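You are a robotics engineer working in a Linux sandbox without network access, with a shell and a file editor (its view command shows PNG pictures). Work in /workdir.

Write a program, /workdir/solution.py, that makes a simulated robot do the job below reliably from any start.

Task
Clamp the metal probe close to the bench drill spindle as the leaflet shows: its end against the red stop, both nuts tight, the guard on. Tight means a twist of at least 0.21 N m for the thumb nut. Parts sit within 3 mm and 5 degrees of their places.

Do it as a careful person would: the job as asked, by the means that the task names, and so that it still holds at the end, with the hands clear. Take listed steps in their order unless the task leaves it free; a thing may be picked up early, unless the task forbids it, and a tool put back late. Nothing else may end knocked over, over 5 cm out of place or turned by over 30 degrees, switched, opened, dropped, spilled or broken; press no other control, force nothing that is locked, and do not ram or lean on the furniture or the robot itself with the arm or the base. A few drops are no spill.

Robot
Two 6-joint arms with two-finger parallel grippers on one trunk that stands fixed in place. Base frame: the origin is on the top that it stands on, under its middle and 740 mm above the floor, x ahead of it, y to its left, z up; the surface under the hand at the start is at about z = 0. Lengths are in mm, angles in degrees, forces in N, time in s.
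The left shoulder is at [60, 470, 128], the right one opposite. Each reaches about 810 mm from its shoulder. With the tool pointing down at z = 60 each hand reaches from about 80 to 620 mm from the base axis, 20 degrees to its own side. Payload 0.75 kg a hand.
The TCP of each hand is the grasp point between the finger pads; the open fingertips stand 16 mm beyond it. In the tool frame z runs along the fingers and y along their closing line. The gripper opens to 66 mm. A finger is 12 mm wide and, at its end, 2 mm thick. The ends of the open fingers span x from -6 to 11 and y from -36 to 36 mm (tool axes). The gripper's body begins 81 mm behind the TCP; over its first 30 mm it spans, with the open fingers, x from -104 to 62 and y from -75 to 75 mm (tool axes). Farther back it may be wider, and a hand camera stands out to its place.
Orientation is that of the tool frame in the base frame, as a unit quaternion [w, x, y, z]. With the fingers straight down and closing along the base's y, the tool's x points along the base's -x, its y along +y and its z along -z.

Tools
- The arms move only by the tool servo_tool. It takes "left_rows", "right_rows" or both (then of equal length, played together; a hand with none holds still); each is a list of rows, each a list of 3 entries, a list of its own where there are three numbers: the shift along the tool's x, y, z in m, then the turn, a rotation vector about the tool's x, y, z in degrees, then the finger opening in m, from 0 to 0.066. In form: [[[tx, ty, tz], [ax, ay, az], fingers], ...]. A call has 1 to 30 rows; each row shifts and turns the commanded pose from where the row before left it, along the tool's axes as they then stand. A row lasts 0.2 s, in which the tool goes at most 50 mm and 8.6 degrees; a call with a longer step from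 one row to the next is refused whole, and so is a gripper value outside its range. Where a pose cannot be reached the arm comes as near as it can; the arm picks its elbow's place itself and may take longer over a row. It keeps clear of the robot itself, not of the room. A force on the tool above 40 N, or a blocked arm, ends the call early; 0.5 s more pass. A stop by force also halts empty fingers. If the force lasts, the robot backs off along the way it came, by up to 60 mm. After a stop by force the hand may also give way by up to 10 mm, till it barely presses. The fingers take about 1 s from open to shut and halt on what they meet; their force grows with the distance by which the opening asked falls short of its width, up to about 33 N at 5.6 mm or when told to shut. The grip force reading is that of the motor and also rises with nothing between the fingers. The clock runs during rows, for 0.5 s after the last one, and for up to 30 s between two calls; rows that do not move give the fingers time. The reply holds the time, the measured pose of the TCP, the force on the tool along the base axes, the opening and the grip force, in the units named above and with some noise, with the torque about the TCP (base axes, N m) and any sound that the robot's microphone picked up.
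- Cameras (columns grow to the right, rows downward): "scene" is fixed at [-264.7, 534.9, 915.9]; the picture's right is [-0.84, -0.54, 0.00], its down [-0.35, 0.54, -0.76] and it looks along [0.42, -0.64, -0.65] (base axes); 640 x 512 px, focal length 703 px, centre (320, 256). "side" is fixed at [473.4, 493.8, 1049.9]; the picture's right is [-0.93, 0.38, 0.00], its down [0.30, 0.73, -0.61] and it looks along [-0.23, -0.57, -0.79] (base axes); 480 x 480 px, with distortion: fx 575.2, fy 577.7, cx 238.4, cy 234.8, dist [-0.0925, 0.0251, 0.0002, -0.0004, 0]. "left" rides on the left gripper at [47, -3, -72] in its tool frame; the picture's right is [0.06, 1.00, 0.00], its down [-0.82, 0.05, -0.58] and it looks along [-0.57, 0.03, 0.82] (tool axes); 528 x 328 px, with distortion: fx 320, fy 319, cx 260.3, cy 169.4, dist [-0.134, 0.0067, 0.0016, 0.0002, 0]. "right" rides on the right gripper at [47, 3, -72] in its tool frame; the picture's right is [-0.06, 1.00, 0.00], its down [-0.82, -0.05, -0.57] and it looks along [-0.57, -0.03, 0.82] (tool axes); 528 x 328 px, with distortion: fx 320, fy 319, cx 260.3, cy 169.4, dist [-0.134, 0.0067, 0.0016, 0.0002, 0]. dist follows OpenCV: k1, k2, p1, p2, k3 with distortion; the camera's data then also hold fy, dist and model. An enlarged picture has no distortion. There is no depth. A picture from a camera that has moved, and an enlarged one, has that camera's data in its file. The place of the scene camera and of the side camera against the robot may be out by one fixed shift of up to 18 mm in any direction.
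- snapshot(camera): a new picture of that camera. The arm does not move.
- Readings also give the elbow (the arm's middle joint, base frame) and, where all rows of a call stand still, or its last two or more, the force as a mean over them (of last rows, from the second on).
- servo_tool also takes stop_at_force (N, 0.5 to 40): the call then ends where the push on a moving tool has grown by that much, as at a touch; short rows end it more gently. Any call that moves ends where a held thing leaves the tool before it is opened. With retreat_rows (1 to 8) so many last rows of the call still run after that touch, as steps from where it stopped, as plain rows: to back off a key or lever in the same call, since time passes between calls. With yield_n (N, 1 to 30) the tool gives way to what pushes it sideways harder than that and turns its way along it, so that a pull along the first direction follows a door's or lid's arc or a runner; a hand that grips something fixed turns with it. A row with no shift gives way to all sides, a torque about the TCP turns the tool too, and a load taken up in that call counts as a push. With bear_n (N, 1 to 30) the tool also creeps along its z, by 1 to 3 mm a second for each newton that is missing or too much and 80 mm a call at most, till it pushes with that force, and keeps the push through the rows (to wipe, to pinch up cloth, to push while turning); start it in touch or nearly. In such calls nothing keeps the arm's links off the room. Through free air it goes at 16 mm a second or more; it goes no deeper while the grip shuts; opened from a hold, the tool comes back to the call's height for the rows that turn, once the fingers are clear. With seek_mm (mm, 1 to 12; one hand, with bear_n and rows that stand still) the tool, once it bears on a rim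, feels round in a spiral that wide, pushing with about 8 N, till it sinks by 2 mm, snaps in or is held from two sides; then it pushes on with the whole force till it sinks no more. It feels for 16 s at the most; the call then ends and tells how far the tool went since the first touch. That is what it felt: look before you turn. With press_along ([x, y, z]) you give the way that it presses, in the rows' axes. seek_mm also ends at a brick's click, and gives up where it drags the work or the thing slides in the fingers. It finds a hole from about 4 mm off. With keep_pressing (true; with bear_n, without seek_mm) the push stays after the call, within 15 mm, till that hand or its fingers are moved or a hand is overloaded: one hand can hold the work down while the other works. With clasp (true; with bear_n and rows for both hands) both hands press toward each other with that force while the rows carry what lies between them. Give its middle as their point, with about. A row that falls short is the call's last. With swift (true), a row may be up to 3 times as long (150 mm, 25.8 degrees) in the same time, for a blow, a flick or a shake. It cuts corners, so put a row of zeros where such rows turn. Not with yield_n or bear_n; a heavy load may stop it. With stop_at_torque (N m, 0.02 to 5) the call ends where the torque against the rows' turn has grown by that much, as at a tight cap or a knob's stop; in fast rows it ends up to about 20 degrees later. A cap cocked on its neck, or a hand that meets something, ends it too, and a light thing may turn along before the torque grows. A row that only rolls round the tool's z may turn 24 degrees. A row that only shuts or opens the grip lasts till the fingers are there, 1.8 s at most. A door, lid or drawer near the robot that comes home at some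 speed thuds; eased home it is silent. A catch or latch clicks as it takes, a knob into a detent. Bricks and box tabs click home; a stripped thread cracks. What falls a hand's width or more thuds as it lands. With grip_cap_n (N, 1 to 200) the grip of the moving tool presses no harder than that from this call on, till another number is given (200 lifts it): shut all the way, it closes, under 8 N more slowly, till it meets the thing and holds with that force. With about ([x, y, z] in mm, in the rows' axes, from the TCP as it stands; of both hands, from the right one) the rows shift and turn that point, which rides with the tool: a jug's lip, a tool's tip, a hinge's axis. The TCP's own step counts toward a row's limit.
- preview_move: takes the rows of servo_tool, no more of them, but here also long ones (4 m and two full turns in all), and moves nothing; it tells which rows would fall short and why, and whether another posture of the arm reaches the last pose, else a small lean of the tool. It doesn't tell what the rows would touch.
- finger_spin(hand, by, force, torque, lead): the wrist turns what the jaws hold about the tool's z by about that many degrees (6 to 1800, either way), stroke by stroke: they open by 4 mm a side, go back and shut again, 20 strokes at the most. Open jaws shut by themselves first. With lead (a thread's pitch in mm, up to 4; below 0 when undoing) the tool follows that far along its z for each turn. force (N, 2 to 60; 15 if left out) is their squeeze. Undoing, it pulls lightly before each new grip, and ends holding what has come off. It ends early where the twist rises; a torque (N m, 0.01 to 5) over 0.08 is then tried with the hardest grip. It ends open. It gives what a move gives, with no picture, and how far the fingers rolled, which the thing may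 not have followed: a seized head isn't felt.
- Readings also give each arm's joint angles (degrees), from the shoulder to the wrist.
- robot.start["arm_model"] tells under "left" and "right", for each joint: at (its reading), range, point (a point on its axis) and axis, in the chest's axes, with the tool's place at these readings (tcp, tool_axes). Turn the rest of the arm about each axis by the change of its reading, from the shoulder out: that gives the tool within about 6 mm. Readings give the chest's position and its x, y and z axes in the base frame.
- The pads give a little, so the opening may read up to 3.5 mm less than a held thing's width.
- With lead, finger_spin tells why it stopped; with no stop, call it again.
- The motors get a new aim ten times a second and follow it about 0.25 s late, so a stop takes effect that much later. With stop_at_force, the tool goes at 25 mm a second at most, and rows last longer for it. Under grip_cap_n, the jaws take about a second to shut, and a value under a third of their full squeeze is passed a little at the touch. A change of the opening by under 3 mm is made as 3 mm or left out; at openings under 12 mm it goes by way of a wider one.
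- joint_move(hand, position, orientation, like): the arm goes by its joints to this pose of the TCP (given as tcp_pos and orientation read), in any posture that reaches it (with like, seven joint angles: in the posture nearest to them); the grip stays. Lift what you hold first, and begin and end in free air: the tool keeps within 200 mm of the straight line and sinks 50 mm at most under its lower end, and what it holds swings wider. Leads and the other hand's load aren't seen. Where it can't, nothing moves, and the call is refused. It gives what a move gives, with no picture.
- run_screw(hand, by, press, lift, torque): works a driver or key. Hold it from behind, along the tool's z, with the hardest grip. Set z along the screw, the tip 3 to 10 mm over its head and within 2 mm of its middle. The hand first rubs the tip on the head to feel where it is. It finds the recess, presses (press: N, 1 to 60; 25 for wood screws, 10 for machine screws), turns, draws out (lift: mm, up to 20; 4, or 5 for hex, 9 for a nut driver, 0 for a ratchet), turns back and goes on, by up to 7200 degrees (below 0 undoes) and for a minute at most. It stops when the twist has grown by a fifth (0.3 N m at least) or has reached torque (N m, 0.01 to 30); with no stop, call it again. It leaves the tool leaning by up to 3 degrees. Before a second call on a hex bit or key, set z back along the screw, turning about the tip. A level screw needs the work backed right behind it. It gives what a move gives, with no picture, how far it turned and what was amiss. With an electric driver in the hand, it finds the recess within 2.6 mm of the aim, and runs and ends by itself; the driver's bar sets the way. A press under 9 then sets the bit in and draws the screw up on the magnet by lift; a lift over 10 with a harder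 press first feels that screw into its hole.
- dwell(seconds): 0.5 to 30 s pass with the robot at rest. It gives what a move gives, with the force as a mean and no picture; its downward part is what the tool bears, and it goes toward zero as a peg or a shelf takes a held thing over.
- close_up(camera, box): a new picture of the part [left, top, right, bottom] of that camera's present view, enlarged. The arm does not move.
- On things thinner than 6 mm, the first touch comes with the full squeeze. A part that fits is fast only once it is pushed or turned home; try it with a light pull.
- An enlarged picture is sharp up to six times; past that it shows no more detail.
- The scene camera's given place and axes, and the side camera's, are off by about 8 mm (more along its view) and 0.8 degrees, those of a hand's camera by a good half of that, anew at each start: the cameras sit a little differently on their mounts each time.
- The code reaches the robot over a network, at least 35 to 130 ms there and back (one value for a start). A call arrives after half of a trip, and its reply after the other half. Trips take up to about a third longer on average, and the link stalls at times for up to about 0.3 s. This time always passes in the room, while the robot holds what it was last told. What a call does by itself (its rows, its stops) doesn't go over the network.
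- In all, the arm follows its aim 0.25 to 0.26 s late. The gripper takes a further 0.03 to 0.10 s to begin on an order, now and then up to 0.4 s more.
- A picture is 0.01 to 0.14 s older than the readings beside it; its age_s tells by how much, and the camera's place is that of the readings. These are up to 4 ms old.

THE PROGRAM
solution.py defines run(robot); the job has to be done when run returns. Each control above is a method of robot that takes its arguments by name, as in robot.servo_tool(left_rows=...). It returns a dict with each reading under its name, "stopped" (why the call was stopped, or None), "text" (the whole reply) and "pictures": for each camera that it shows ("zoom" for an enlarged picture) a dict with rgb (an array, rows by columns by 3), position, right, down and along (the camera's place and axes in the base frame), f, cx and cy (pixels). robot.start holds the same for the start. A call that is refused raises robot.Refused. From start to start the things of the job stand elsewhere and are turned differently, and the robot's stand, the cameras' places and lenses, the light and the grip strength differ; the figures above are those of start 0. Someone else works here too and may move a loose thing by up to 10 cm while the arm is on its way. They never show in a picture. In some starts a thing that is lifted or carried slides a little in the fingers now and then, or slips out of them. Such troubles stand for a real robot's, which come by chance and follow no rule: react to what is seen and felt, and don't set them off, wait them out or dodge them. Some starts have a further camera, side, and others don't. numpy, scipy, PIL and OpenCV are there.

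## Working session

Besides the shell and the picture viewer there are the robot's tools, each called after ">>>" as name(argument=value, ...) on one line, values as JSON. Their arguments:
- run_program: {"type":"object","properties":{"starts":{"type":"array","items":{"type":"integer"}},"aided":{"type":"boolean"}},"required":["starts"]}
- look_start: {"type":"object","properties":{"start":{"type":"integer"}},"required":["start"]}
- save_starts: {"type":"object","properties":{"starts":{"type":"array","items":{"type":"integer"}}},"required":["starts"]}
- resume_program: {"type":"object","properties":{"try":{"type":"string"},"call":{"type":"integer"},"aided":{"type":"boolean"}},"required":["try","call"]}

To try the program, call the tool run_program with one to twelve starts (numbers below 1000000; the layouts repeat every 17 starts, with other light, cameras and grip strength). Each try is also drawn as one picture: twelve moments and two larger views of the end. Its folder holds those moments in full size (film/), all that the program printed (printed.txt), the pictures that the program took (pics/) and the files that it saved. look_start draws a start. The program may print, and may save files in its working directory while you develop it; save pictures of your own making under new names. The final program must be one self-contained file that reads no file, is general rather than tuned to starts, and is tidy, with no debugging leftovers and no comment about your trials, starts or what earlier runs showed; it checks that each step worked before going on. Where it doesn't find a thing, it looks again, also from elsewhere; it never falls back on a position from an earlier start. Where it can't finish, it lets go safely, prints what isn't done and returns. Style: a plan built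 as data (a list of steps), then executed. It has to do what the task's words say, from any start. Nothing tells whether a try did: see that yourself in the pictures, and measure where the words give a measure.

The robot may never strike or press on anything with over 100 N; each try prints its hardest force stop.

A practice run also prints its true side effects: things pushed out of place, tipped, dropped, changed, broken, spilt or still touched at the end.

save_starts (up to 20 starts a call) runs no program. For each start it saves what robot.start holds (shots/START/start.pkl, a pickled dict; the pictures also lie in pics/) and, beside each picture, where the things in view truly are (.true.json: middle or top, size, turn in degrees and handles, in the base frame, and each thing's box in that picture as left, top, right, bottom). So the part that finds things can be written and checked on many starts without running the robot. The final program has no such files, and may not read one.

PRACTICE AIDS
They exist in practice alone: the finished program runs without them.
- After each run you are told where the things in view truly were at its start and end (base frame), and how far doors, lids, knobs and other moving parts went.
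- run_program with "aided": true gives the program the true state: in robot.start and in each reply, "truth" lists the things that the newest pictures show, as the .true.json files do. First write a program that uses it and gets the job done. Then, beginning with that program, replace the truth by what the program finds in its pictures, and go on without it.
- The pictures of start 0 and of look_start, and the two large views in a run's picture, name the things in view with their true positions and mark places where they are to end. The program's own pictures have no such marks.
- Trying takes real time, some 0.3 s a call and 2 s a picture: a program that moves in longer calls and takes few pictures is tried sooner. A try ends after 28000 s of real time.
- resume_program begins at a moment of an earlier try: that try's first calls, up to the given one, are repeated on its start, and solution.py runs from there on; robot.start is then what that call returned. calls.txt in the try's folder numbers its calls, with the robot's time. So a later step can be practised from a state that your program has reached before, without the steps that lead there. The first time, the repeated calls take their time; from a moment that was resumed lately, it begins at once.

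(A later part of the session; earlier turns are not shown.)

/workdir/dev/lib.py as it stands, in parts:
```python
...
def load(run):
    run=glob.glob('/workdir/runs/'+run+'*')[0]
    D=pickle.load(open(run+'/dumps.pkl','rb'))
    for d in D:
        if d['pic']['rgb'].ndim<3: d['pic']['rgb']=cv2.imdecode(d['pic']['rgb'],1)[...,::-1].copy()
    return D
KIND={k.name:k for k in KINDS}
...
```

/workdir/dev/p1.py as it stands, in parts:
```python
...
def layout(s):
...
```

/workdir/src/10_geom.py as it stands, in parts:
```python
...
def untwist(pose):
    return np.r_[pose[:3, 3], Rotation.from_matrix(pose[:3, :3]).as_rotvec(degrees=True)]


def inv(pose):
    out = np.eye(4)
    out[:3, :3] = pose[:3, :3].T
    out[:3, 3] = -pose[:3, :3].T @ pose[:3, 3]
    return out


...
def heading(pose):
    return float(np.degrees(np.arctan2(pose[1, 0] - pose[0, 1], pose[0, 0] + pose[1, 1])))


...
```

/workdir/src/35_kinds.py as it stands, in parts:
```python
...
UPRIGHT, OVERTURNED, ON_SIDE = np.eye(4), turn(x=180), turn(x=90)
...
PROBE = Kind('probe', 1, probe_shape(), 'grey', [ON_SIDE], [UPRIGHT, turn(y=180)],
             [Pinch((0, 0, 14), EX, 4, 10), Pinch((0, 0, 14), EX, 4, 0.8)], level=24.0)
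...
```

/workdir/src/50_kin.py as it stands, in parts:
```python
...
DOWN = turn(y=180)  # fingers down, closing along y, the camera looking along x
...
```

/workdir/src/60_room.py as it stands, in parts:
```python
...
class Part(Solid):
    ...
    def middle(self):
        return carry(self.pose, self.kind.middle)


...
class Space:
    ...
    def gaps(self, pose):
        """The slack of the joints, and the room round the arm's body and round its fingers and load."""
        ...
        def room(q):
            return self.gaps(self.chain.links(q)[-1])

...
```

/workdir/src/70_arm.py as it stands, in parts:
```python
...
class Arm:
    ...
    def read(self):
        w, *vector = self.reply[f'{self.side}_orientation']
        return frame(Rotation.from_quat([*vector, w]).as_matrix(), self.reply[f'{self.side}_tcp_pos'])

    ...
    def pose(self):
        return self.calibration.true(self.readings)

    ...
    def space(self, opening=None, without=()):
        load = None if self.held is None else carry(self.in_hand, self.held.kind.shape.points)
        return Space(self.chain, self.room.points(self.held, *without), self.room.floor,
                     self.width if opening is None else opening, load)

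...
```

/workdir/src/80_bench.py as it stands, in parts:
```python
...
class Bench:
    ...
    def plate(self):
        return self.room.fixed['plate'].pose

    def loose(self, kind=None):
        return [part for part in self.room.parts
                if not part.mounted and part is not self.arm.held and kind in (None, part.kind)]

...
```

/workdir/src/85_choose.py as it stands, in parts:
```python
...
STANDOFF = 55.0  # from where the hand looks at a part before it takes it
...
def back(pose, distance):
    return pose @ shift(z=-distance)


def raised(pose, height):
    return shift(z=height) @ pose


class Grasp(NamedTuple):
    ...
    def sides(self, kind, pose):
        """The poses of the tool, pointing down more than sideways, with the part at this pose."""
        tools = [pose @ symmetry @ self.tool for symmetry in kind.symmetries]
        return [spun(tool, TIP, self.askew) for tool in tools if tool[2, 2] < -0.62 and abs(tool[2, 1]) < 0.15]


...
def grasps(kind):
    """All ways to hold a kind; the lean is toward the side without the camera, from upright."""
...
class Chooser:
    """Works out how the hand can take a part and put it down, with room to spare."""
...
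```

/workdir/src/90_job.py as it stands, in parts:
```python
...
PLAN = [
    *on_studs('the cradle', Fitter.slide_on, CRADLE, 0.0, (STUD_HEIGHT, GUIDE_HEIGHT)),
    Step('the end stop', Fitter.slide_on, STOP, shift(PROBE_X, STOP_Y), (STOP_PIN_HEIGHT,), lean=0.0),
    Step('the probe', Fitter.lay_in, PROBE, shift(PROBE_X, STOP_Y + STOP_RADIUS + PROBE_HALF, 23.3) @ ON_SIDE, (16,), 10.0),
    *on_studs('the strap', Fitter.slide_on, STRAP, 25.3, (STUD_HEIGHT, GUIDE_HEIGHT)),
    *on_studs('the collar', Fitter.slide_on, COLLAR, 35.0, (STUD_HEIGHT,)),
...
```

View /workdir/pics/m.png

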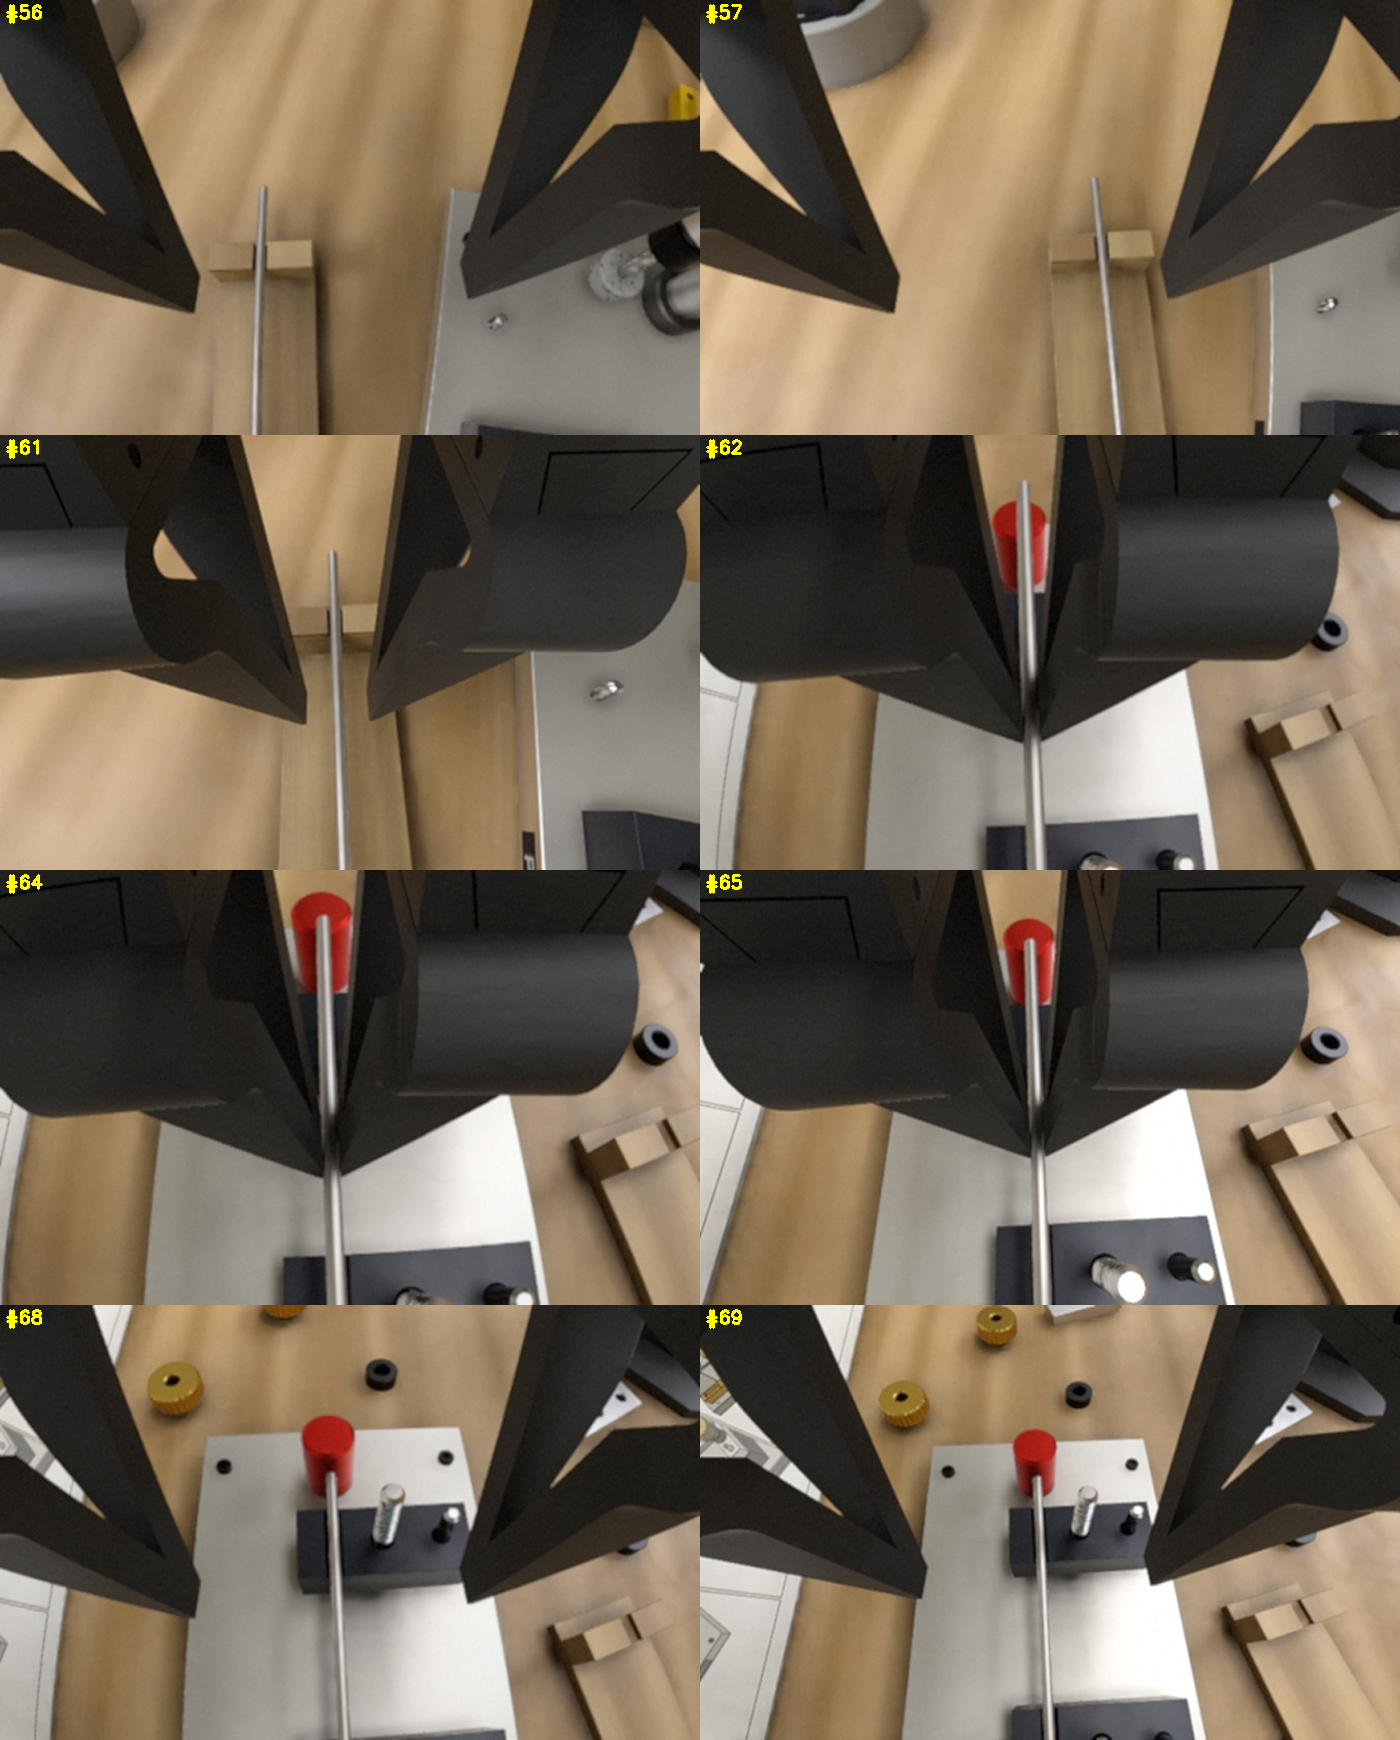

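```bash
cd /workdir && for s in 1 9 8; do echo == $s; grep -E 'turned|nut \[|stroke|on tip|STOP' runs/013_start$s/printed.txt | cut -c1-170 | (head -7; echo ...; tail -13); done
```

```text
== 1
  stroke 165 [39.42 23.28 93.31 -3.45 98.21 -5.23]
  on tip 13.0 [  7.73   0.26 -10.38  -0.02  -0.32   0.12] [2.8, 1.8, 3.0]
  turned 0 213.8 13.0 7.7 28.6 [0.15, 0.17, 0.08] [5.8, 0.4, -2.0] None 
      #57       #58   nut [-0.21  0.12  7.46  0.69 -0.06  0.  ] 0.69 [{'centre': [311.0, -281.0, 77.0], 'yaw': 69.0, 'tilt': 0}]
  turned 1 225.2 7.5 8.9 28.6 [0.23, 0.27, 0.12] [-2.8, -6.6, 13.9] None 
  turned 2 237.6 7.5 7.4 28.6 [0.23, 0.14, 0.14] [1.1, -3.4, 5.3] None 
  turned 3 249.5 7.5 7.7 28.9 [0.03, 0.26, 0.19] [6.9, 0.8, 0.9] None 
...
== 9
  stroke 95 [29.21 20.24 98.16 31.54 80.29 53.58]
  on tip 10.8 [ 6.54  0.26 -8.45  0.09 -0.02 -0.06] [0.2, 0.2, 4.0]
  turned 0 239.7 10.8 6.9 28.8 [-0.02, 0.28, -0.04] [2.0, 0.3, 3.2] None 
      #68       #69   nut [-0.84  0.19  7.14  0.05  0.22  0.  ] 0.67 [{'centre': [311.0, -195.0, 77.0], 'yaw': -152.0, 'tilt': 0}]
  turned 1 248.9 7.1 6.6 29.1 [0.01, 0.25, -0.03] [-2.4, -3.0, 7.1] None 
  turned 2 256.9 7.1 5.7 29.1 [-0.03, 0.22, 0.03] [-2.0, -5.0, 8.6] None 
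  turned 3 265.4 6.2 5.7 28.8 [-0.09, 0.32, 0.0] [4.3, 2.2, 1.0] None 
...
== 8
  stroke 90 [ 29.7   17.74 102.15  32.16  78.53  53.06]
  on tip 12.0 [ 6.93  0.57 -9.54  0.48  0.05 -0.08] [1.8, 0.0, 2.9]
  turned 0 226.1 12.0 7.8 28.7 [-0.06, 0.37, 0.06] [4.7, 3.8, 2.7] None 
      #64       #65   nut [ 0.12  0.13  7.44 -0.11 -0.05 -0.  ] 0.69 [{'centre': [311.0, -195.0, 77.0], 'yaw': 3.0, 'tilt': 0}]
  turned 1 233.6 7.4 8.3 28.6 [0.03, 0.23, 0.04] [-0.4, -1.9, 10.6] None 
  turned 2 241.5 7.4 7.6 28.4 [0.1, 0.23, 0.06] [1.2, -0.3, 8.5] None 
  turned 3 249.0 7.4 7.4 28.4 [0.03, 0.33, 0.05] [3.9, 4.2, 4.1] None 
...
```

```bash
cd /workdir && for s in 1 9 8; do echo == $s; grep -E 'turned|nut \[|STOP' runs/013_start$s/printed.txt | cut -c1-210 | tail -13; done; grep -n 'STOP' runs/013_start1/printed.txt | head -2; tail -30 runs/013_start1/calls.txt | cut -c1-200
```

```text
== 1
  turned 11 349.8 1.7 2.9 29.2 [0.15, 0.24, 0.13] [-6.8, -10.3, 9.2] None 
  turned 12 361.0 1.2 2.0 28.6 [-0.11, 0.29, 0.17] [5.4, 0.6, -0.2] None 
      #63       #64   nut [ 0.08  0.24  0.62  0.18 -0.28  0.  ] 0.69 [{'centre': [311.0, -281.0, 70.0], 'yaw': -108.0, 'tilt': 0}]
  turned 13 373.2 0.6 1.7 29.2 [0.03, 0.27, 0.35] [1.9, -2.4, 4.0] None 
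STOP clock: 379.4
  turned 14 379.4 0.0 2.1 28.6 [0.07, 0.27, -0.21] [2.8, 2.1, 2.1] stopped in row 4 (right hand): the torque grew by the amount asked; the commanded pose is now the measured one torque grew by the amount asked;
      #65       #66   nut [ 0.1   0.18  0.09  0.59 -0.28  0.  ] 0.7 [{'centre': [311.0, -281.0, 70.0], 'yaw': 81.0, 'tilt': 0}]
STOP clock: 384.0
  turned 15 384.0 0.1 -2.2 28.2 [0.08, 0.34, -0.2] [1.7, 0.0, 1.3] stopped in row 4 (right hand): the torque grew by the amount asked; the commanded pose is now the measured one torque grew by the amount asked;
      #67       #68   nut [ 0.29  0.17 -0.05  0.52 -0.24  0.  ] 0.71 [{'centre': [311.0, -281.0, 70.0], 'yaw': 80.0, 'tilt': 0}]
STOP clock: 388.6
  turned 16 388.6 -0.1 -1.4 28.6 [0.08, 0.4, -0.21] [1.6, 1.5, 1.7] stopped in row 5 (right hand): the torque grew by the amount asked; the commanded pose is now the measured one torque grew by the amount asked
      #69       #70   nut [ 0.27  0.01 -0.    0.59 -0.33  0.  ] 0.69 [{'centre': [311.0, -281.0, 70.0], 'yaw': 79.0, 'tilt': 0}]
== 9
      #78       #79   nut [-0.69  0.18  0.43  0.06  0.42 -0.  ] 0.67 [{'centre': [311.0, -195.0, 71.0], 'yaw': 129.0, 'tilt': 0}]
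  turned 21 428.9 0.4 -1.3 28.2 [-0.06, 0.24, 0.04] [-2.9, -2.8, 5.9] None 
  turned 22 438.4 0.1 -0.9 28.5 [-0.01, 0.26, 0.02] [-1.6, -1.0, 5.5] None 
  turned 23 447.6 -0.2 -1.6 28.2 [-0.06, 0.2, 0.06] [-4.2, -4.2, 7.3] None 
STOP clock: 455.5
  turned 24 455.5 -0.5 -1.4 28.2 [-0.09, -0.1, -0.26] [-3.0, 1.9, -0.6] stopped in row 11 (right hand): the torque grew by the amount asked; the commanded pose is now the measured one torque grew by the amount 
      #80       #81   nut [-0.75  0.28 -0.58 -0.46  0.62  0.  ] 0.69 [{'centre': [311.0, -195.0, 70.0], 'yaw': 161.0, 'tilt': 0}]
STOP clock: 459.8
  turned 25 459.8 -0.5 -1.8 28.5 [0.1, -0.18, -0.51] [-7.3, -2.0, -0.6] stopped in row 4 (right hand): the torque grew by the amount asked; the commanded pose is now the measured one orque grew by the amount as
      #82       #83   nut [-0.86  0.38 -0.55  0.14  0.79  0.  ] 0.67 [{'centre': [311.0, -195.0, 70.0], 'yaw': 157.0, 'tilt': 0}]
STOP clock: 464.1
  turned 26 464.1 -0.5 -0.8 28.5 [-0.08, 0.05, -0.32] [-5.8, -1.4, -0.2] stopped in row 5 (right hand): the torque grew by the amount asked; the commanded pose is now the measured one orque grew by the amount a
      #84       #85   nut [-0.97  0.34 -0.93  0.    0.99  0.  ] 0.68 [{'centre': [311.0, -195.0, 70.0], 'yaw': 153.0, 'tilt': 0}]
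== 8
  turned 22 398.9 0.5 -0.3 28.4 [0.1, 0.39, 0.08] [5.8, 5.0, 0.4] None 
  turned 23 406.8 0.2 -0.2 28.4 [0.1, 0.28, 0.08] [6.0, 3.7, 1.7] None 
  turned 24 414.6 -0.1 -0.5 28.4 [-0.13, 0.38, 0.07] [6.5, 6.1, 1.3] None 
      #76       #77   nut [-0.01 -0.16 -0.24 -0.31  0.6   0.  ] 0.69 [{'centre': [311.0, -195.0, 70.0], 'yaw': 8.0, 'tilt': 0}]
STOP clock: 423.1
  turned 25 423.1 -0.2 -1.3 28.4 [-0.08, -0.36, -0.44] [-4.4, 1.9, 0.3] stopped in row 10 (right hand): the torque grew by the amount asked; the commanded pose is now the measured one torque grew by the amount 
      #78       #79   nut [ 0.14 -0.27 -0.52 -0.3   0.51  0.  ] 0.7 [{'centre': [311.0, -195.0, 70.0], 'yaw': -47.0, 'tilt': 0}]
STOP clock: 426.9
  turned 26 426.9 -0.5 0.7 28.6 [0.13, -0.19, -0.47] [-6.6, -0.7, 0.6] stopped in row 4 (right hand): the torque grew by the amount asked; the commanded pose is now the measured one orque grew by the amount ask
      #80       #81   nut [ 0.25  0.16 -0.33 -0.52 -0.07 -0.  ] 0.67 [{'centre': [311.0, -195.0, 70.0], 'yaw': -52.0, 'tilt': 0}]
STOP clock: 430.7
  turned 27 430.7 -0.3 1.2 28.6 [0.03, -0.04, -0.31] [-6.0, -0.8, 0.2] stopped in row 4 (right hand): the torque grew by the amount asked; the commanded pose is now the measured one : the torque grew by the amo
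      #82       #83   nut [ 0.14  0.04 -0.17 -0.37  0.3   0.  ] 0.69 [{'centre': [311.0, -195.0, 70.0], 'yaw': -53.0, 'tilt': 0}]
122:STOP clock: 379.4
136:STOP clock: 384.0
170 337.3 s servo_tool
171 339.2 s servo_tool
172 341.8 s servo_tool
173 349.8 s servo_tool
174 351.3 s servo_tool
175 353.9 s servo_tool
176 361.0 s servo_tool
177 362.4 s servo_tool
178 365.0 s servo_tool
179 365.1 s snapshot
180 365.3 s close_up
181 373.2 s servo_tool
182 374.6 s servo_tool
183 377.3 s servo_tool
184 379.4 s servo_tool
185 380.5 s servo_tool
186 381.5 s servo_tool
187 381.6 s snapshot
188 381.7 s close_up
189 384.0 s servo_tool
190 385.0 s servo_tool
191 386.1 s servo_tool
192 386.2 s snapshot
193 386.3 s close_up
194 388.6 s servo_tool
195 389.6 s servo_tool
196 390.6 s servo_tool
197 390.7 s snapshot
198 390.9 s close_up
199 393.0 s servo_tool
```

```bash
cd /workdir && (timeout 550 python3 dev/p1.py 0 1 2 3 4 5 6 7 8 > /tmp/a.txt & timeout 550 python3 dev/p1.py 9 10 11 12 13 14 15 16 > /tmp/b.txt; wait); cat /tmp/a.txt /tmp/b.txt | sed -E 's/[0-9]+:L-?[0-9]+\/c0\/m1[0-9]\([0-9]s\) ?//g'
```

```text
0 4:[[ 225. -424.] L25 c0 a0 > [ 322. -460.] 0]L35/c6/m6(2s) 5:[[ 144. -351.] L35 c6 a0 > [ 122. -101.] -29]L30/c0/m12(2s) 10:FAIL(1s)
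1 4:[[ 215. -398.] L20 c0 a0 > [ 242. -439.] 29]L40/c6/m6(3s) 5:L25/c0/m7(1s) 
2 0:L30/c0/m9(0s) 1:[[280.  83.] L10 c0 a-30 > [ 121. -140.] 0]L35/c0/m11(2s) 2:L30/c0/m3(1s) 4:[[ 231. -380.] L10 c0 a0 > [ 122. -140.] 0]L35/c0/m11(3s) 5:L30/c0/m5(1s) 
3 0:L25/c0/m7(0s) 4:L35/c6/m6(1s) 5:[[ 173. -366.] L-35 c0 a-30 > [ 122. -241.] -29]L35/c0/m12(2s) 10:L45/c0/m5(1s)
4 4:[[ 224. -387.] L10 c0 a0 > [ 122. -160.] 0]L35/c0/m12(3s) 5:L35/c0/m6(1s) 10:FAIL(1s)
5 0:L20/c0/m-0(0s) 1:L5/c0/m9(1s) 4:[[ 193. -445.] L45 c0 a0 > [ 400. -482.] -90]L30/c0/m12(3s) 5:FAIL(1s) 10:L45/c0/m6(1s)
6 4:[[  94. -320.] L-40 c0 a0 > [ 122. -139.] 29]L35/c0/m12(3s) 5:L40/c0/m1(1s) 10:L40/c0/m8(1s)
7 0:L20/c0/m1(0s) 2:L-35/c0/m2(1s) 4:[[ 196. -352.] L-45 c0 a0 > [ 200. -138.] 90]L25/c0/m9(3s) 5:FAIL(1s) 10:L40/c0/m7(1s)
8 2:L20/c0/m3(1s) 4:L35/c6/m6(1s) 10:L40/c0/m5(1s)
9 4:[[ 187. -310.] L20 c0 a0 > [ 122. -160.] 0]L35/c0/m12(3s) 10:L35/c0/m4(1s)
10 4:[[ 144. -342.] L30 c0 a30 > [ 420. -482.] -90]L30/c0/m12(3s) 5:L30/c0/m2(1s) 10:L45/c0/m7(1s)
11 4:[[ 200. -363.] L20 c0 a0 > [ 302. -420.] 0]L35/c6/m6(3s) 5:L40/c0/m5(1s) 10:FAIL(1s)
12 0:L25/c0/m7(0s) 4:[[ 226. -388.] L10 c0 a0 > [ 122. -160.] 0]L35/c0/m12(3s) 5:L15/c0/m7(1s) 10:[[352.   9.] L5 c6 a0 > [ 160. -140.] 0]L40/c0/m10(4s)
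13 0:L25/c0/m7(0s) 2:L30/c0/m3(1s) 4:[[ 224. -499.] L25 c0 a0 > [ 242. -479.] 29]L35/c6/m6(3s) 
14 4:[[ 210. -401.] L30 c0 a0 > [ 282. -420.] 0]L35/c6/m6(3s) 5:[[ 105. -338.] L40 c6 a0 > [ 122. -121.] -29]L25/c0/m11(2s) 
15 0:L20/c0/m1(0s) 4:L40/c6/m-4(1s) 5:[[ 110. -329.] L35 c0 a30 > [ 201. -118.] 59]L20/c0/m9(3s) 10:L40/c0/m6(1s)
16 0:[[173.  12.] L0 c0 a0 > [140. -39.] 59]L30/c0/m9(4s) 4:[[ 203. -477.] L35 c0 a0 > [ 282. -480.] 0]L35/c6/m6(3s) 5:L35/c0/m5(1s) 10:[[326.  -8.] L5 c6 a0 > [ 140. -140.] 0]L40/c0/m10(4s)
```

```bash
cd /workdir && cat > dev/p2.py <<'EOF'
"""why is a part hard to take: p2.py LAYOUT STEP"""
src=open('/workdir/dev/p1.py').read().split("if __name__")[0]; exec(src)
s,n=map(int,sys.argv[1:3]); b=layout(s); ch=Chooser(b)
print([(p.kind.name,p.middle[:2].round().tolist(),round(heading(p.pose))) for p in b.loose(PLAN[n].kind)], 'leaflet', untwist(b.room.fixed['leaflet'].pose))
for st in PLAN[:n]:
    ps=b.loose(st.kind); p=max(ps,key=lambda p:np.linalg.norm((p.middle-b.arm.chain.shoulder)[:2])); p.pose,p.mounted=b.plate@st.goal,True
part=b.loose(PLAN[n].kind)[0]
out=[]
for askew in (0,-15,15,-30,30,-45,45):
    for g in grasps(part.kind):
        g=g._replace(askew=askew)
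        for tool in g.sides(part.kind,part.pose):
            sp=ch.space(g,part)
            G=np.min([sp.gaps(p) for p in (tool,back(tool,20),back(tool,STANDOFF),raised(tool,40))],axis=0)
            e=min(1.5*(G[0]-3),G[1]-6,12*(G[2]-.5))
            if G[0]>-1: out.append((e,askew,g.lean,g.cost,round(heading(tool@inv(DOWN))),G,sp.gaps(tool)))
for a in (0,-15,15,-30,30,-45,45):
    for o in sorted([o for o in out if o[1]==a],key=lambda o:-o[0])[:2]: print('%.1f'%o[0],o[1:])
EOF
for a in "0 10" "4 10" "11 10" "5 5" "7 5"; do echo "== $a"; python3 dev/p2.py $a; done
```

```text
== 0 10
[('guard', [438.0, 17.0], 40)] leaflet [ 476.07 -312.      0.      0.      0.      0.31]
-24.1 (0, -15, 0.0, 40, array([ 19.08, -18.11,   3.77]), array([ 19.08, -17.89,   3.77]))
-24.1 (0, -15, 0.0, 40, array([ 19.08, -18.11,   3.77]), array([ 19.08, -17.89,   3.77]))
-5.1 (-15, -45, 0.0, 25, array([17.83,  0.87,  2.05]), array([17.83,  2.29,  2.05]))
-5.1 (-15, -45, 0.0, 25, array([17.83,  0.87,  2.05]), array([17.83,  2.29,  2.05]))
-6.0 (15, 25, 0.0, -125, array([-0.71,  0.  ,  0.  ]), array([-0.44,  0.  ,  0.  ]))
-6.0 (15, 25, 0.0, -125, array([-0.71,  0.  ,  0.  ]), array([-0.44,  0.  ,  0.  ]))
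6.7 (-30, -50, 0.0, 10, array([25.99, 12.68,  1.88]), array([25.99, 12.94,  1.88]))
6.7 (-30, -50, 0.0, 10, array([25.99, 12.68,  1.88]), array([25.99, 12.94,  1.88]))
-20.4 (30, 35, 6.0, 160, array([ 3.15, -9.94, -1.2 ]), array([10.44, -7.52,  3.51]))
-20.4 (30, 35, 6.0, 160, array([ 3.15, -9.94, -1.2 ]), array([10.44, -7.52,  3.51]))
-4.3 (-45, 20, 0.0, 175, array([13.34,  1.71,  3.41]), array([14.26,  1.87,  3.41]))
-4.3 (-45, 20, 0.0, 175, array([13.34,  1.71,  3.41]), array([14.26,  1.87,  3.41]))
0.5 (45, -50, 6.0, -5, array([22.08,  6.53, 18.53]), array([22.08,  6.53, 18.53]))
0.5 (45, -50, 6.0, -5, array([22.08,  6.53, 18.53]), array([22.08,  6.53, 18.53]))
== 4 10
[('guard', [445.0, -9.0], 11)] leaflet [ 466.35 -312.      0.      0.      0.     -1.42]
-12.2 (0, 40, 0.0, -169, array([29.81, -6.22,  2.25]), array([29.81,  2.58,  2.25]))
-12.2 (0, 40, 0.0, -169, array([29.81, -6.22,  2.25]), array([29.81,  2.58,  2.25]))
6.6 (-15, -50, 0.0, -4, array([23.4 , 12.63,  1.88]), array([23.4 , 12.94,  1.88]))
6.6 (-15, -50, 0.0, -4, array([23.4 , 12.63,  1.88]), array([23.4 , 12.94,  1.88]))
-24.8 (15, -5, 0.0, 26, array([  1.79, -18.83,   4.57]), array([ 10.82, -18.68,   4.57]))
-24.8 (15, -5, 0.0, 26, array([  1.79, -18.83,   4.57]), array([ 10.82, -18.68,   4.57]))
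1.7 (-30, -30, 0.0, -19, array([15.75,  7.71,  2.77]), array([15.75,  7.71,  2.77]))
1.7 (-30, -30, 0.0, -19, array([15.75,  7.71,  2.77]), array([15.75,  7.71,  2.77]))
-24.3 (30, -5, 0.0, 41, array([  3.52, -18.32,   4.57]), array([ 11.92, -18.32,   4.57]))
-24.3 (30, -5, 0.0, 41, array([  3.52, -18.32,   4.57]), array([ 11.92, -18.32,   4.57]))
-27.2 (-45, 5, 6.0, -124, array([  1.  , -21.24,  12.65]), array([  1.08, -21.24,  12.65]))
-27.2 (-45, 5, 6.0, -124, array([  1.  , -21.24,  12.65]), array([  1.08, -21.24,  12.65]))
-26.3 (45, -5, 0.0, 56, array([  3.68, -20.29,   2.53]), array([ 12.03, -20.07,   2.53]))
-26.3 (45, -5, 0.0, 56, array([  3.68, -20.29,   2.53]), array([ 12.03, -20.07,   2.53]))
== 11 10
[('guard', [354.0, -5.0], 15)] leaflet [ 465. -312.    0.    0.    0.   -1.]
-0.3 (0, 5, 6.0, 105, array([10.24,  5.74, 31.59]), array([20.64,  5.74, 31.59]))
-0.3 (0, 5, 6.0, 105, array([10.24,  5.74, 31.59]), array([20.64,  5.74, 31.59]))
10.3 (-15, 40, 0.0, 180, array([31.44, 16.3 ,  2.25]), array([31.44, 22.64,  2.25]))
10.3 (-15, 40, 0.0, 180, array([31.44, 16.3 ,  2.25]), array([31.44, 22.64,  2.25]))
2.8 (15, 10, 6.0, 120, array([ 4.89, 15.15, 28.46]), array([19.1 , 15.15, 28.46]))
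2.8 (15, 10, 6.0, 120, array([ 4.89, 15.15, 28.46]), array([19.1 , 15.15, 28.46]))
20.3 (-30, 40, 0.0, 165, array([24.81, 26.28,  2.25]), array([24.81, 26.28,  2.25]))
20.3 (-30, 40, 0.0, 165, array([24.81, 26.28,  2.25]), array([24.81, 26.28,  2.25]))
11.3 (30, 10, 6.0, 135, array([16.02, 17.27, 26.79]), array([22.21, 17.27, 26.79]))
11.3 (30, 10, 6.0, 135, array([16.02, 17.27, 26.79]), array([22.21, 17.27, 26.79]))
19.9 (-45, 20, 0.0, 150, array([22.  , 25.95,  3.41]), array([22.  , 25.95,  3.41]))
19.9 (-45, 20, 0.0, 150, array([22.  , 25.95,  3.41]), array([22.  , 25.95,  3.41]))
24.1 (45, 40, 6.0, 150, array([19.81, 30.07, 30.66]), array([19.93, 30.07, 30.66]))
24.1 (45, 40, 6.0, 150, array([19.81, 30.07, 30.66]), array([19.93, 30.07, 30.66]))
== 5 5
[('strap', [145.0, -371.0], 7), ('strap', [193.0, -445.0], -24)] leaflet [ 467.29 -312.      0.      0.      0.      1.14]
-17.5 (0, 45, 0.0, 7, array([39.27, -3.13, -0.96]), array([39.27, -3.13,  1.46]))
-18.6 (0, 50, 0.0, 7, array([ 37.03, -12.55,  -0.28]), array([ 41.56, -12.55,   1.17]))
-19.6 (-15, -50, 6.0, -98, array([ 2.42, -1.72, -1.13]), array([ 2.42, -1.72,  1.17]))
-19.6 (-15, 50, 6.0, 82, array([35.8 , -6.52, -1.13]), array([43.37, -6.52,  1.17]))
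-1.5 (15, -45, 0.0, -158, array([ 1.99, 18.17,  0.48]), array([ 1.99, 18.17,  1.46]))
-2.6 (15, -50, 0.0, -158, array([ 1.29, 11.72,  0.64]), array([ 1.29, 11.72,  1.17]))
-0.5 (-30, 35, 6.0, 67, array([37.58,  5.49,  2.13]), array([37.58,  5.49,  2.13]))
-2.2 (-30, -30, 6.0, -113, array([1.52, 3.99, 2.5 ]), array([1.52, 3.99, 2.5 ]))
-6.0 (30, -35, 0.0, -143, array([-0.96,  0.  ,  0.  ]), array([-0.96,  0.  ,  0.  ]))
-6.0 (30, -30, 0.0, -143, array([-0.41,  0.  ,  0.  ]), array([-0.41,  0.  ,  0.  ]))
0.3 (-45, 35, 6.0, 52, array([38.2 ,  6.25,  2.13]), array([38.2 ,  6.25,  2.13]))
-2.3 (-45, 40, 6.0, 52, array([40.04,  3.72,  1.79]), array([40.85,  3.72,  1.79]))
0.0 (45, 35, 0.0, 52, array([38.11,  6.01,  2.13]), array([38.11,  6.01,  2.13]))
-2.4 (45, 40, 0.0, 52, array([40.06,  3.59,  1.79]), array([40.76,  3.59,  1.79]))
== 7 5
[('strap', [196.0, -352.0], -29), ('strap', [97.0, -347.0], -12)] leaflet [ 459.08 -312.      0.      0.      0.      2.79]
-2.0 (0, 40, 6.0, 78, array([40.19,  4.  ,  1.79]), array([40.38,  4.  ,  1.79]))
-2.1 (0, 35, 6.0, 78, array([37.74,  3.94,  2.13]), array([37.74,  3.94,  2.13]))
1.7 (-15, 40, 6.0, 63, array([40.2 ,  7.65,  1.79]), array([40.2 ,  7.65,  1.79]))
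-1.5 (-15, 35, 6.0, 63, array([37.57,  4.46,  2.13]), array([37.57,  4.46,  2.13]))
-2.5 (15, -35, 6.0, -87, array([ 1.35, 13.57,  2.13]), array([ 1.35, 13.57,  2.13]))
-3.1 (15, 35, 6.0, 93, array([37.  ,  2.93,  2.13]), array([37.  ,  2.93,  2.13]))
-3.1 (-30, 40, 6.0, 48, array([39.07,  2.91,  0.46]), array([39.07,  2.91,  1.79]))
-4.5 (-30, -40, 6.0, -132, array([2.14, 1.5 , 0.44]), array([2.14, 1.5 , 1.79]))
-30.9 (30, 20, 6.0, -72, array([  8.02, -24.9 ,  -1.98]), array([  8.02, -24.9 ,  -1.98]))
-31.2 (30, 50, 0.0, -162, array([ 14.09, -25.18,   0.53]), array([ 14.09, -25.18,   0.53]))
-30.6 (-45, -50, 0.0, 123, array([ 10.65, -24.58,  -0.53]), array([ 10.65, -24.35,  -0.53]))
-30.6 (-45, -25, 6.0, 33, array([  8.07, -24.62,  -2.  ]), array([  8.07, -24.62,  -2.  ]))
-30.2 (45, -50, 6.0, 123, array([ 10.67, -24.16,  -0.01]), array([ 10.67, -23.92,  -0.01]))
-30.2 (45, -20, 0.0, 33, array([  9.56, -24.2 ,  -1.91]), array([  9.56, -24.2 ,  -1.91]))
```

```bash
cd /workdir && cat > dev/p3.py <<'EOF'
src=open('/workdir/dev/p1.py').read().split("if __name__")[0]; exec(src)
R={}
for s in range(17):
    b=layout(s)
    for p in b.room.parts: R.setdefault(p.kind.name,[]).append((s,*p.middle[:2].round().astype(int).tolist(),round(heading(p.pose if p.kind is not PROBE else p.pose@inv(ON_SIDE)))))
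for k,v in R.items(): print(k,' '.join('%d:(%d,%d,%d)'%x if not KIND[k].round else '%d:(%d,%d)'%x[:3] for x in v))
print(b.arm.chain.hand,b.arm.chain.upper,b.arm.chain.fore,b.arm.chain.limits.tolist())
EOF
python3 dev/p3.py
```

```text
cradle 0:(244,88,5) 0:(206,-47,32) 1:(269,36,-4) 1:(232,-56,15) 2:(280,83,-32) 2:(112,-170,-20) 3:(256,76,16) 3:(162,-23,9) 4:(111,-9,22) 4:(104,-144,29) 5:(198,51,-36) 5:(190,-71,-17) 6:(203,56,-15) 6:(86,-171,-1) 7:(187,49,-9) 7:(209,-56,-32) 8:(279,65,11) 8:(212,10,-10) 9:(316,92,-3) 9:(117,-148,31) 10:(279,23,-8) 10:(194,-50,10) 11:(263,63,41) 11:(141,-38,-23) 12:(234,64,27) 12:(170,-96,1) 13:(232,31,0) 13:(192,-33,23) 14:(128,-33,-1) 14:(97,-138,2) 15:(219,51,5) 15:(201,-68,-28) 16:(173,12,2) 16:(108,-121,-12)
strap 0:(144,-351,-27) 0:(225,-424,-11) 1:(156,-315,-5) 1:(215,-398,24) 2:(128,-333,25) 2:(231,-380,-23) 3:(173,-366,27) 3:(285,-494,18) 4:(224,-387,-15) 4:(117,-338,31) 5:(145,-371,7) 5:(193,-445,-24) 6:(94,-320,29) 6:(158,-378,0) 7:(196,-352,-29) 7:(97,-347,-12) 8:(203,-381,-11) 8:(337,-496,0) 9:(187,-310,-23) 9:(216,-492,-20) 10:(144,-342,31) 10:(203,-451,38) 11:(200,-363,8) 11:(189,-445,-4) 12:(226,-388,2) 12:(239,-499,-17) 13:(195,-386,3) 13:(224,-499,-14) 14:(105,-338,-3) 14:(210,-401,2) 15:(110,-329,2) 15:(213,-415,41) 16:(183,-400,-10) 16:(203,-477,5)
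collar 0:(228,-373) 0:(235,-481) 1:(285,-383) 1:(365,-481) 2:(292,-389) 2:(205,-459) 3:(179,-288) 3:(298,-398) 4:(203,-338) 4:(298,-452) 5:(254,-393) 5:(262,-491) 6:(284,-404) 6:(222,-358) 7:(352,-407) 7:(198,-467) 8:(229,-424) 8:(280,-424) 9:(230,-423) 9:(322,-436) 10:(423,-280) 10:(338,-457) 11:(221,-274) 11:(370,-395) 12:(289,-397) 12:(276,-436) 13:(345,-434) 13:(318,-497) 14:(230,-346) 14:(210,-474) 15:(189,-355) 15:(288,-452) 16:(251,-405) 16:(311,-382)
end stop 0:(287,-2) 1:(307,-28) 2:(413,-29) 3:(280,-33) 4:(270,-12) 5:(294,-26) 6:(309,24) 7:(422,-27) 8:(399,15) 9:(215,-36) 10:(315,-23) 11:(257,-15) 12:(240,-50) 13:(407,-16) 14:(275,-11) 15:(244,-4) 16:(222,-88)
guard 0:(438,17,40) 1:(391,5,-6) 2:(305,-7,-35) 3:(411,4,-12) 4:(445,-9,11) 5:(415,8,6) 6:(391,13,-8) 7:(293,18,-29) 8:(298,-2,-2) 9:(294,15,-4) 10:(429,7,4) 11:(354,-5,15) 12:(352,9,41) 13:(337,28,31) 14:(361,17,15) 15:(332,15,8) 16:(326,-8,30)
probe 0:(194,-215,7) 1:(198,-195,5) 2:(206,-243,6) 3:(196,-185,13) 4:(206,-239,-1) 5:(188,-204,5) 6:(205,-257,8) 7:(143,-214,36) 8:(155,-198,9) 9:(207,-181,-4) 10:(176,-181,-20) 11:(145,-230,-10) 12:(169,-271,-32) 13:(148,-228,-18) 14:(192,-241,9) 15:(146,-201,28) 16:(193,-263,-23)
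thumb nut 0:(374,-401) 0:(412,-483) 1:(361,-409) 1:(286,-503) 2:(352,-404) 2:(351,-488) 3:(414,-388) 3:(355,-463) 4:(430,-385) 4:(377,-431) 5:(407,-406) 5:(343,-440) 6:(378,-409) 6:(420,-474) 7:(411,-413) 7:(304,-508) 8:(355,-394) 8:(436,-463) 9:(404,-386) 9:(293,-496) 10:(365,-409) 10:(428,-387) 11:(424,-351) 11:(411,-484) 12:(347,-403) 12:(336,-476) 13:(401,-402) 13:(396,-497) 14:(388,-384) 14:(353,-448) 15:(344,-400) 15:(325,-498) 16:(354,-408) 16:(373,-465)
199.8172414983252 305.8604420319829 300.0153329415015 [[-175.0, 175.0], [-104.0, 70.0], [2.0, 178.0], [-175.0, 175.0], [-105.0, 126.0], [-175.0, 175.0]]
```

```bash
cd /workdir && cat dev/k3.py dev/k4.py; ls runs/0{09,10,11,12}*/ | head -60; ls /tmp/*.pkl dev/*.pkl 2>/dev/null
```

```text
exec(open('/workdir/dev/lib.py').read())
from scipy.spatial import cKDTree
MOUNT=twist([47.5,2.8,-71.5,-26.85,-28.5,90.2])
data=[]
for run in sys.argv[1:]:
    D=pickle.load(open(f'dev/k_{run}.pkl','rb')); ch=Chain(D['start']['arm_model']['right'],np.array(D['start']['chest position']))
    R=[r for r in D['res'] if r['score']>.55]
    for r in R: r['tq']=ch.torques(r['q'])
    def resid(x,raw=False):
        P=shift(x[0],x[1],14)@turn(z=x[2]); M=MOUNT@twist(x[3:9]); out=[]
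        for r in R:
            C=ch.links(r['q']+x[9:15]+x[15:21]*r['tq'])[-1]@M
            out.append(untwist(inv(r['rel'])@inv(C)@P)/[.3,.3,.3,.12,.12,.08])
        return np.r_[np.ravel(out),x[3:9]/[4,4,8,.4,.4,.4],x[9:15]/[.01,1,1,3,3,3],x[15:21]/[.1,.1,.2,.8,.8,.8]]
    o=least_squares(resid,np.r_[328,-220,np.zeros(19)],loss='soft_l1'); x=o.x; sd=np.sqrt(np.diag(np.linalg.inv(o.jac.T@o.jac)))
    M=MOUNT@twist(x[3:9]); print(run,x[3:9],sd[3:9],'finger resid',untwist(inv(inv(D['F'])@MOUNT)@M),'\n  off',x[9:15],sd[9:15],'flex',x[15:21],sd[15:21])
    for o in pickle.load(open(f'runs/{run}/data.pkl','rb'))['out'][:2]:
        data.append((o['read']['right_gripper_width'],[View(p,M) for p in o['pics']],M@inv(MOUNT)@D['F'],run))
def shape(p,g):
    s=Shape(1.0)
    for sg in(-1,1):
        P=lambda x,y,z:(x,sg*(g/2+y),z); n=[1,0,-1]
        s.line(P(p['xa'],p['ya'],p['za']),P(p['xb'],p['ya'],p['za']),n,n)
        s.line(P(p['xa'],p['yc'],p['za']),P(p['xd'],p['yd'],-12),n,n)
        s.line(P(p['xb'],p['ya'],p['za']),P(p['xe'],p['ye'],-22),n,n)
    return s
p=dict(xa=8.4,ya=0,za=16,xb=-1.4,yc=2.2,xd=14.2,yd=15,xe=-15,ye=3.9); free=list(p); p00=dict(p)
Ts={d[3]:d[2] for d in data}; runs=list(Ts)
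for it,span in enumerate((1.5,1,.7,.5,.5,.3,.3,.3,.2,.2,.2,.2)):
    n=len(free)+6*len(runs); A=np.zeros((n,n)); b=np.zeros(n); k=len(free)
    A[:k,:k]=np.eye(k)/25; b[:k]=-np.array([p[q]-p00[q] for q in free])/25; tot=sw=0
    for i,r in enumerate(runs):
        W=np.diag(np.array([.3,.3,.5,.1,.1,.1])**-2.); sl=slice(k+6*i,k+6*i+6); A[sl,sl]=W; b[sl]=-W@untwist(Ts[r])
    for g,vs,_,r in data:
        S=shape(p,g); T=Ts[r]; i=runs.index(r)
        for v in vs:
            e=Edges(v,S,T,2*span); J=np.zeros((len(e.points),n))
            for j,q in enumerate(free):
                P=shape({**p,q:p[q]+.002},g).edges[:,:3]; dd,ii=cKDTree(P).query(e.points)
                J[:,j]=np.where(dd<.01,np.einsum('ij,ij->i',v.project(carry(T,P[ii]))-e.pixels,e.normal)/.002,0)
            for j in range(6): J[:,k+6*i+j]=e.position(T@twist(np.eye(6)[j]*.01))/.01
            m,t=e.match(T,span*.7); w=t/(1+(e.scale*.25)**2); A+=J.T@(J*w[:,None]); b+=J.T@(m*w); sw+=t.sum(); tot+=len(t)
    x=np.linalg.solve(A,b)
    for j,q in enumerate(free): p[q]+=x[j]
    for i,r in enumerate(runs): Ts[r]=Ts[r]@twist(x[k+6*i:k+6*i+6])
print({k:round(float(v),2) for k,v in p.items()},sw/tot)
for r in runs: print(untwist(Ts[r]))
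exec(open('/workdir/dev/lib.py').read())
MOUNT=twist([47.5,2.8,-71.5,-26.85,-28.5,90.2])
for run in sys.argv[1:]:
    D=pickle.load(open(f'runs/{run}/data.pkl','rb')); ch=Chain(D['start']['arm_model']['right'],np.array(D['start']['chest position']))
    a=[];b=[];c=[];e=[]
    for o in D['out']:
        T=toolpose(o['read']); C=campose(o['pics'][0])@inv(MOUNT); q=np.array(o['read']['right_joint angles'])[[0,1,3,4,5,6]]
        a.append(untwist(inv(T)@C)); b.append(C[:3,3]-T[:3,3]); c.append(ch.joints(C)-q); e.append(ch.joints(T)-q)
    a,b,c,e=map(np.array,(a,b,c,e)); print(run,'tool',a.mean(0),a.std(0),'\n  base',b.mean(0),b.std(0),'\n  q cam',c.mean(0),c.std(0),'\n  q tcp',e.mean(0),e.std(0))
print(b[:12])
runs/009_start1/:
calls.txt
film
film.png
pics
printed.txt
solution.py

runs/010_start1/:
calls.txt
dumps.pkl
film
film.png
pics
printed.txt
solution.py

runs/011_start1/:
calls.txt
dumps.pkl
film
film.png
pics
printed.txt
solution.py
states.pkl

runs/012_start1/:
calls.txt
film
film.png
pics
prev.pkl
printed.txt
solution.py
/tmp/data.pkl
/tmp/xy.pkl
dev/cal_008_start1.pkl
dev/cal_008_start2.pkl
dev/cal_008_start3.pkl
dev/cal_008_start4.pkl
dev/k_008_start1.pkl
dev/k_008_start2.pkl
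dev/k_008_start3.pkl
dev/k_008_start4.pkl
dev/pp.pkl
dev/pp2.pkl
dev/pp3.pkl
```

```bash
cd /workdir && tail -32 runs/012_start1/solution.py | cut -c1-220; python3 - <<'EOF'
import pickle
P=pickle.load(open('/workdir/runs/012_start1/prev.pkl','rb')); print(type(P),len(P)); 
for x in (P[:2] if isinstance(P,list) else list(P.items())[:2]): print(str(x)[:900])
import re,collections
print(collections.Counter(re.sub(r'[-\d.]+','N',str(x[-1]))[:260] for x in P).most_common(8))
EOF
```

```text
        if isinstance(r, dict) and 'clock' in r: arm.reply = r
        print(name, 'real', round(time.time() - t, 2), 'sim', round(arm.reply['clock'] - c, 2))
    timed('dwell', lambda: robot.dwell(seconds=5))
    timed('still', lambda: arm.play([arm.aim] * 20))
    timed('snap', lambda: robot.snapshot(camera='right'))
    timed('zoom', lambda: robot.close_up(camera='right', box=[100, 100, 300, 220]))
    hub = shift(230, -330, 160) @ DOWN
    timed('move', lambda: arm.glide(hub, pace=30))
    rng = np.random.default_rng(1)
    t = time.time()
    while len(out) < 260:
        r, b = rng.uniform(110, 260), rng.uniform(-10, 90)
        psi, lean = rng.uniform(0, 360), rng.uniform(-45, 45)
        pose = shift(60 + r * np.cos(np.radians(b)), -470 + r * np.sin(np.radians(b)), 5) @ turn(z=psi) @ turn(y=lean) @ DOWN @ shift(*-TIP)
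        if arm.chain.slack(pose) < 3: continue
        g = Space(arm.chain, bench.room.points(), 0.0, 34).gaps(pose)
        if g[1] < 0 or g[2] < 0 or (g[1] > 70 and rng.random() < 0.8): continue
        q0, q1 = arm.chain.joints(arm.aim), arm.chain.joints(raised(pose, 120))
        if q1 is None: continue
        poses = [arm.chain.links(q0 + s * (q1 - q0))[-1] for s in np.linspace(0, 1, 7)[1:]] + [raised(pose, h) for h in (80, 60, 40, 30, 20, 10, 0)]
        rows, last = [], arm.aim
        for p in poses:
            s = untwist(inv(last) @ p); last = p
            rows.append([(s[:3] / 1000).tolist(), s[3:].tolist(), 0.034])
        try:
            rep = robot.preview_move(right_rows=rows)
        except robot.Refused as e:
            rep = {'text': 'refused ' + str(e)}
        out.append((pose, g, {k: v for k, v in rep.items() if k != 'pictures'}))
        if time.time() - t > 300: break
    print('previews', len(out), time.time() - t)
    pickle.dump(out, open('prev.pkl', 'wb'))
<class 'list'> 260
(array([[  -0.4700734 ,   -0.78690767,   -0.39975906,   84.55487266],
       [  -0.59945212,    0.61707075,   -0.5097851 , -273.17787603],
       [   0.64783343,    0.        ,   -0.76178202,   15.96480044],
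       [   0.        ,    0.        ,    0.        ,    1.        ]]), array([48.79137882, 24.76832581,  1.76083285]), {'stopped': None, 'text': 'every row is in reach', 'every row is in reach': ''})
(array([[-4.64291455e-01,  8.83169270e-01,  6.66744726e-02,
         1.92853294e+02],
       [ 8.74201235e-01,  4.69054411e-01, -1.25539477e-01,
        -3.86877158e+02],
       [-1.42146564e-01,  0.00000000e+00, -9.89845622e-01,
         2.24944284e+01],
       [ 0.00000000e+00,  0.00000000e+00,  0.00000000e+00,
         1.00000000e+00]]), array([22.45556802, 18.25550293,  4.28926718]), {'stopped': None, 'text': "right hand would fall short: row 9, 10, 11, 12, 13 (row 9: the arm would meet the robot's body; short by 14.0 mm and 0.0 degrees; no clear posture reaches the last pose from here; it does with the tool turned by [-14.0, 26.0, -4.0] degrees about the base axes)", 'right hand would fall short': "row 9, 10, 11, 12, 13 (row 9: the arm would meet the robot's body; short by 14.0 mm and 0.0 degrees; no clear posture reaches the last pose from here; it does with the tool turned by [-14
[("{'stopped': None, 'text': 'every row is in reach', 'every row is in reach': ''}", 166), ('{\'stopped\': None, \'text\': "right hand would fall short: row N, N, N, N, N (row N: the arm would meet the robot\'s body; short by N mm and N degrees; no clear posture reaches the last pose from here; it does with the tool turned by [N, N, N] degrees about the ba', 25), ('{\'stopped\': None, \'text\': "right hand would fall short: row N, N, N, N, N, N (row N: the arm would meet the robot\'s body; short by N mm and N degrees; no clear posture reaches the last pose from here)", \'right hand would fall short\': "row N, N, N, N, N, N (row', 17), ('{\'stopped\': None, \'text\': "right hand would fall short: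 row N, N, N, N, N, N (row N: the arm would meet the robot\'s body; short by N mm and N degrees; no clear posture reaches the last pose from here; it does with the tool turned by [N, N, N] degrees about the', 12), ('{\'stopped\': None, \'text\': "right hand would fall short: row N, N, N (row N: the arm would meet the robot\'s body; short by N mm and N degrees; no clear posture reaches the last pose from here; it does with the tool turned by [N, N, N] degrees about the base axe', 10), ('{\'stopped\': None, \'text\': "right hand would fall short: row N, N (row N: the arm would meet the robot\'s body; short by N mm and N degrees; no clear posture reaches the last pose from here; it does with the tool turned by [N, N, N] degrees about the base axes)"', 9), ('{\'stopped\': None, \'text\': "right hand would fall short: row N, N, N, N (row N: the arm would meet the robot\'s body; short by N mm and N degrees; no clear posture reaches the last pose from here; it does with the tool turned by [N, N, N] degrees about the base ', 7), ('{\'stopped\': None, \'text\': "right hand would fall short: row N (row N: the arm would meet the robot\'s body; short by N mm and N degrees; no clear posture reaches the last pose from here; it does with the tool turned by [N, N, N] degrees about the base axes)", \'', 7)]
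```

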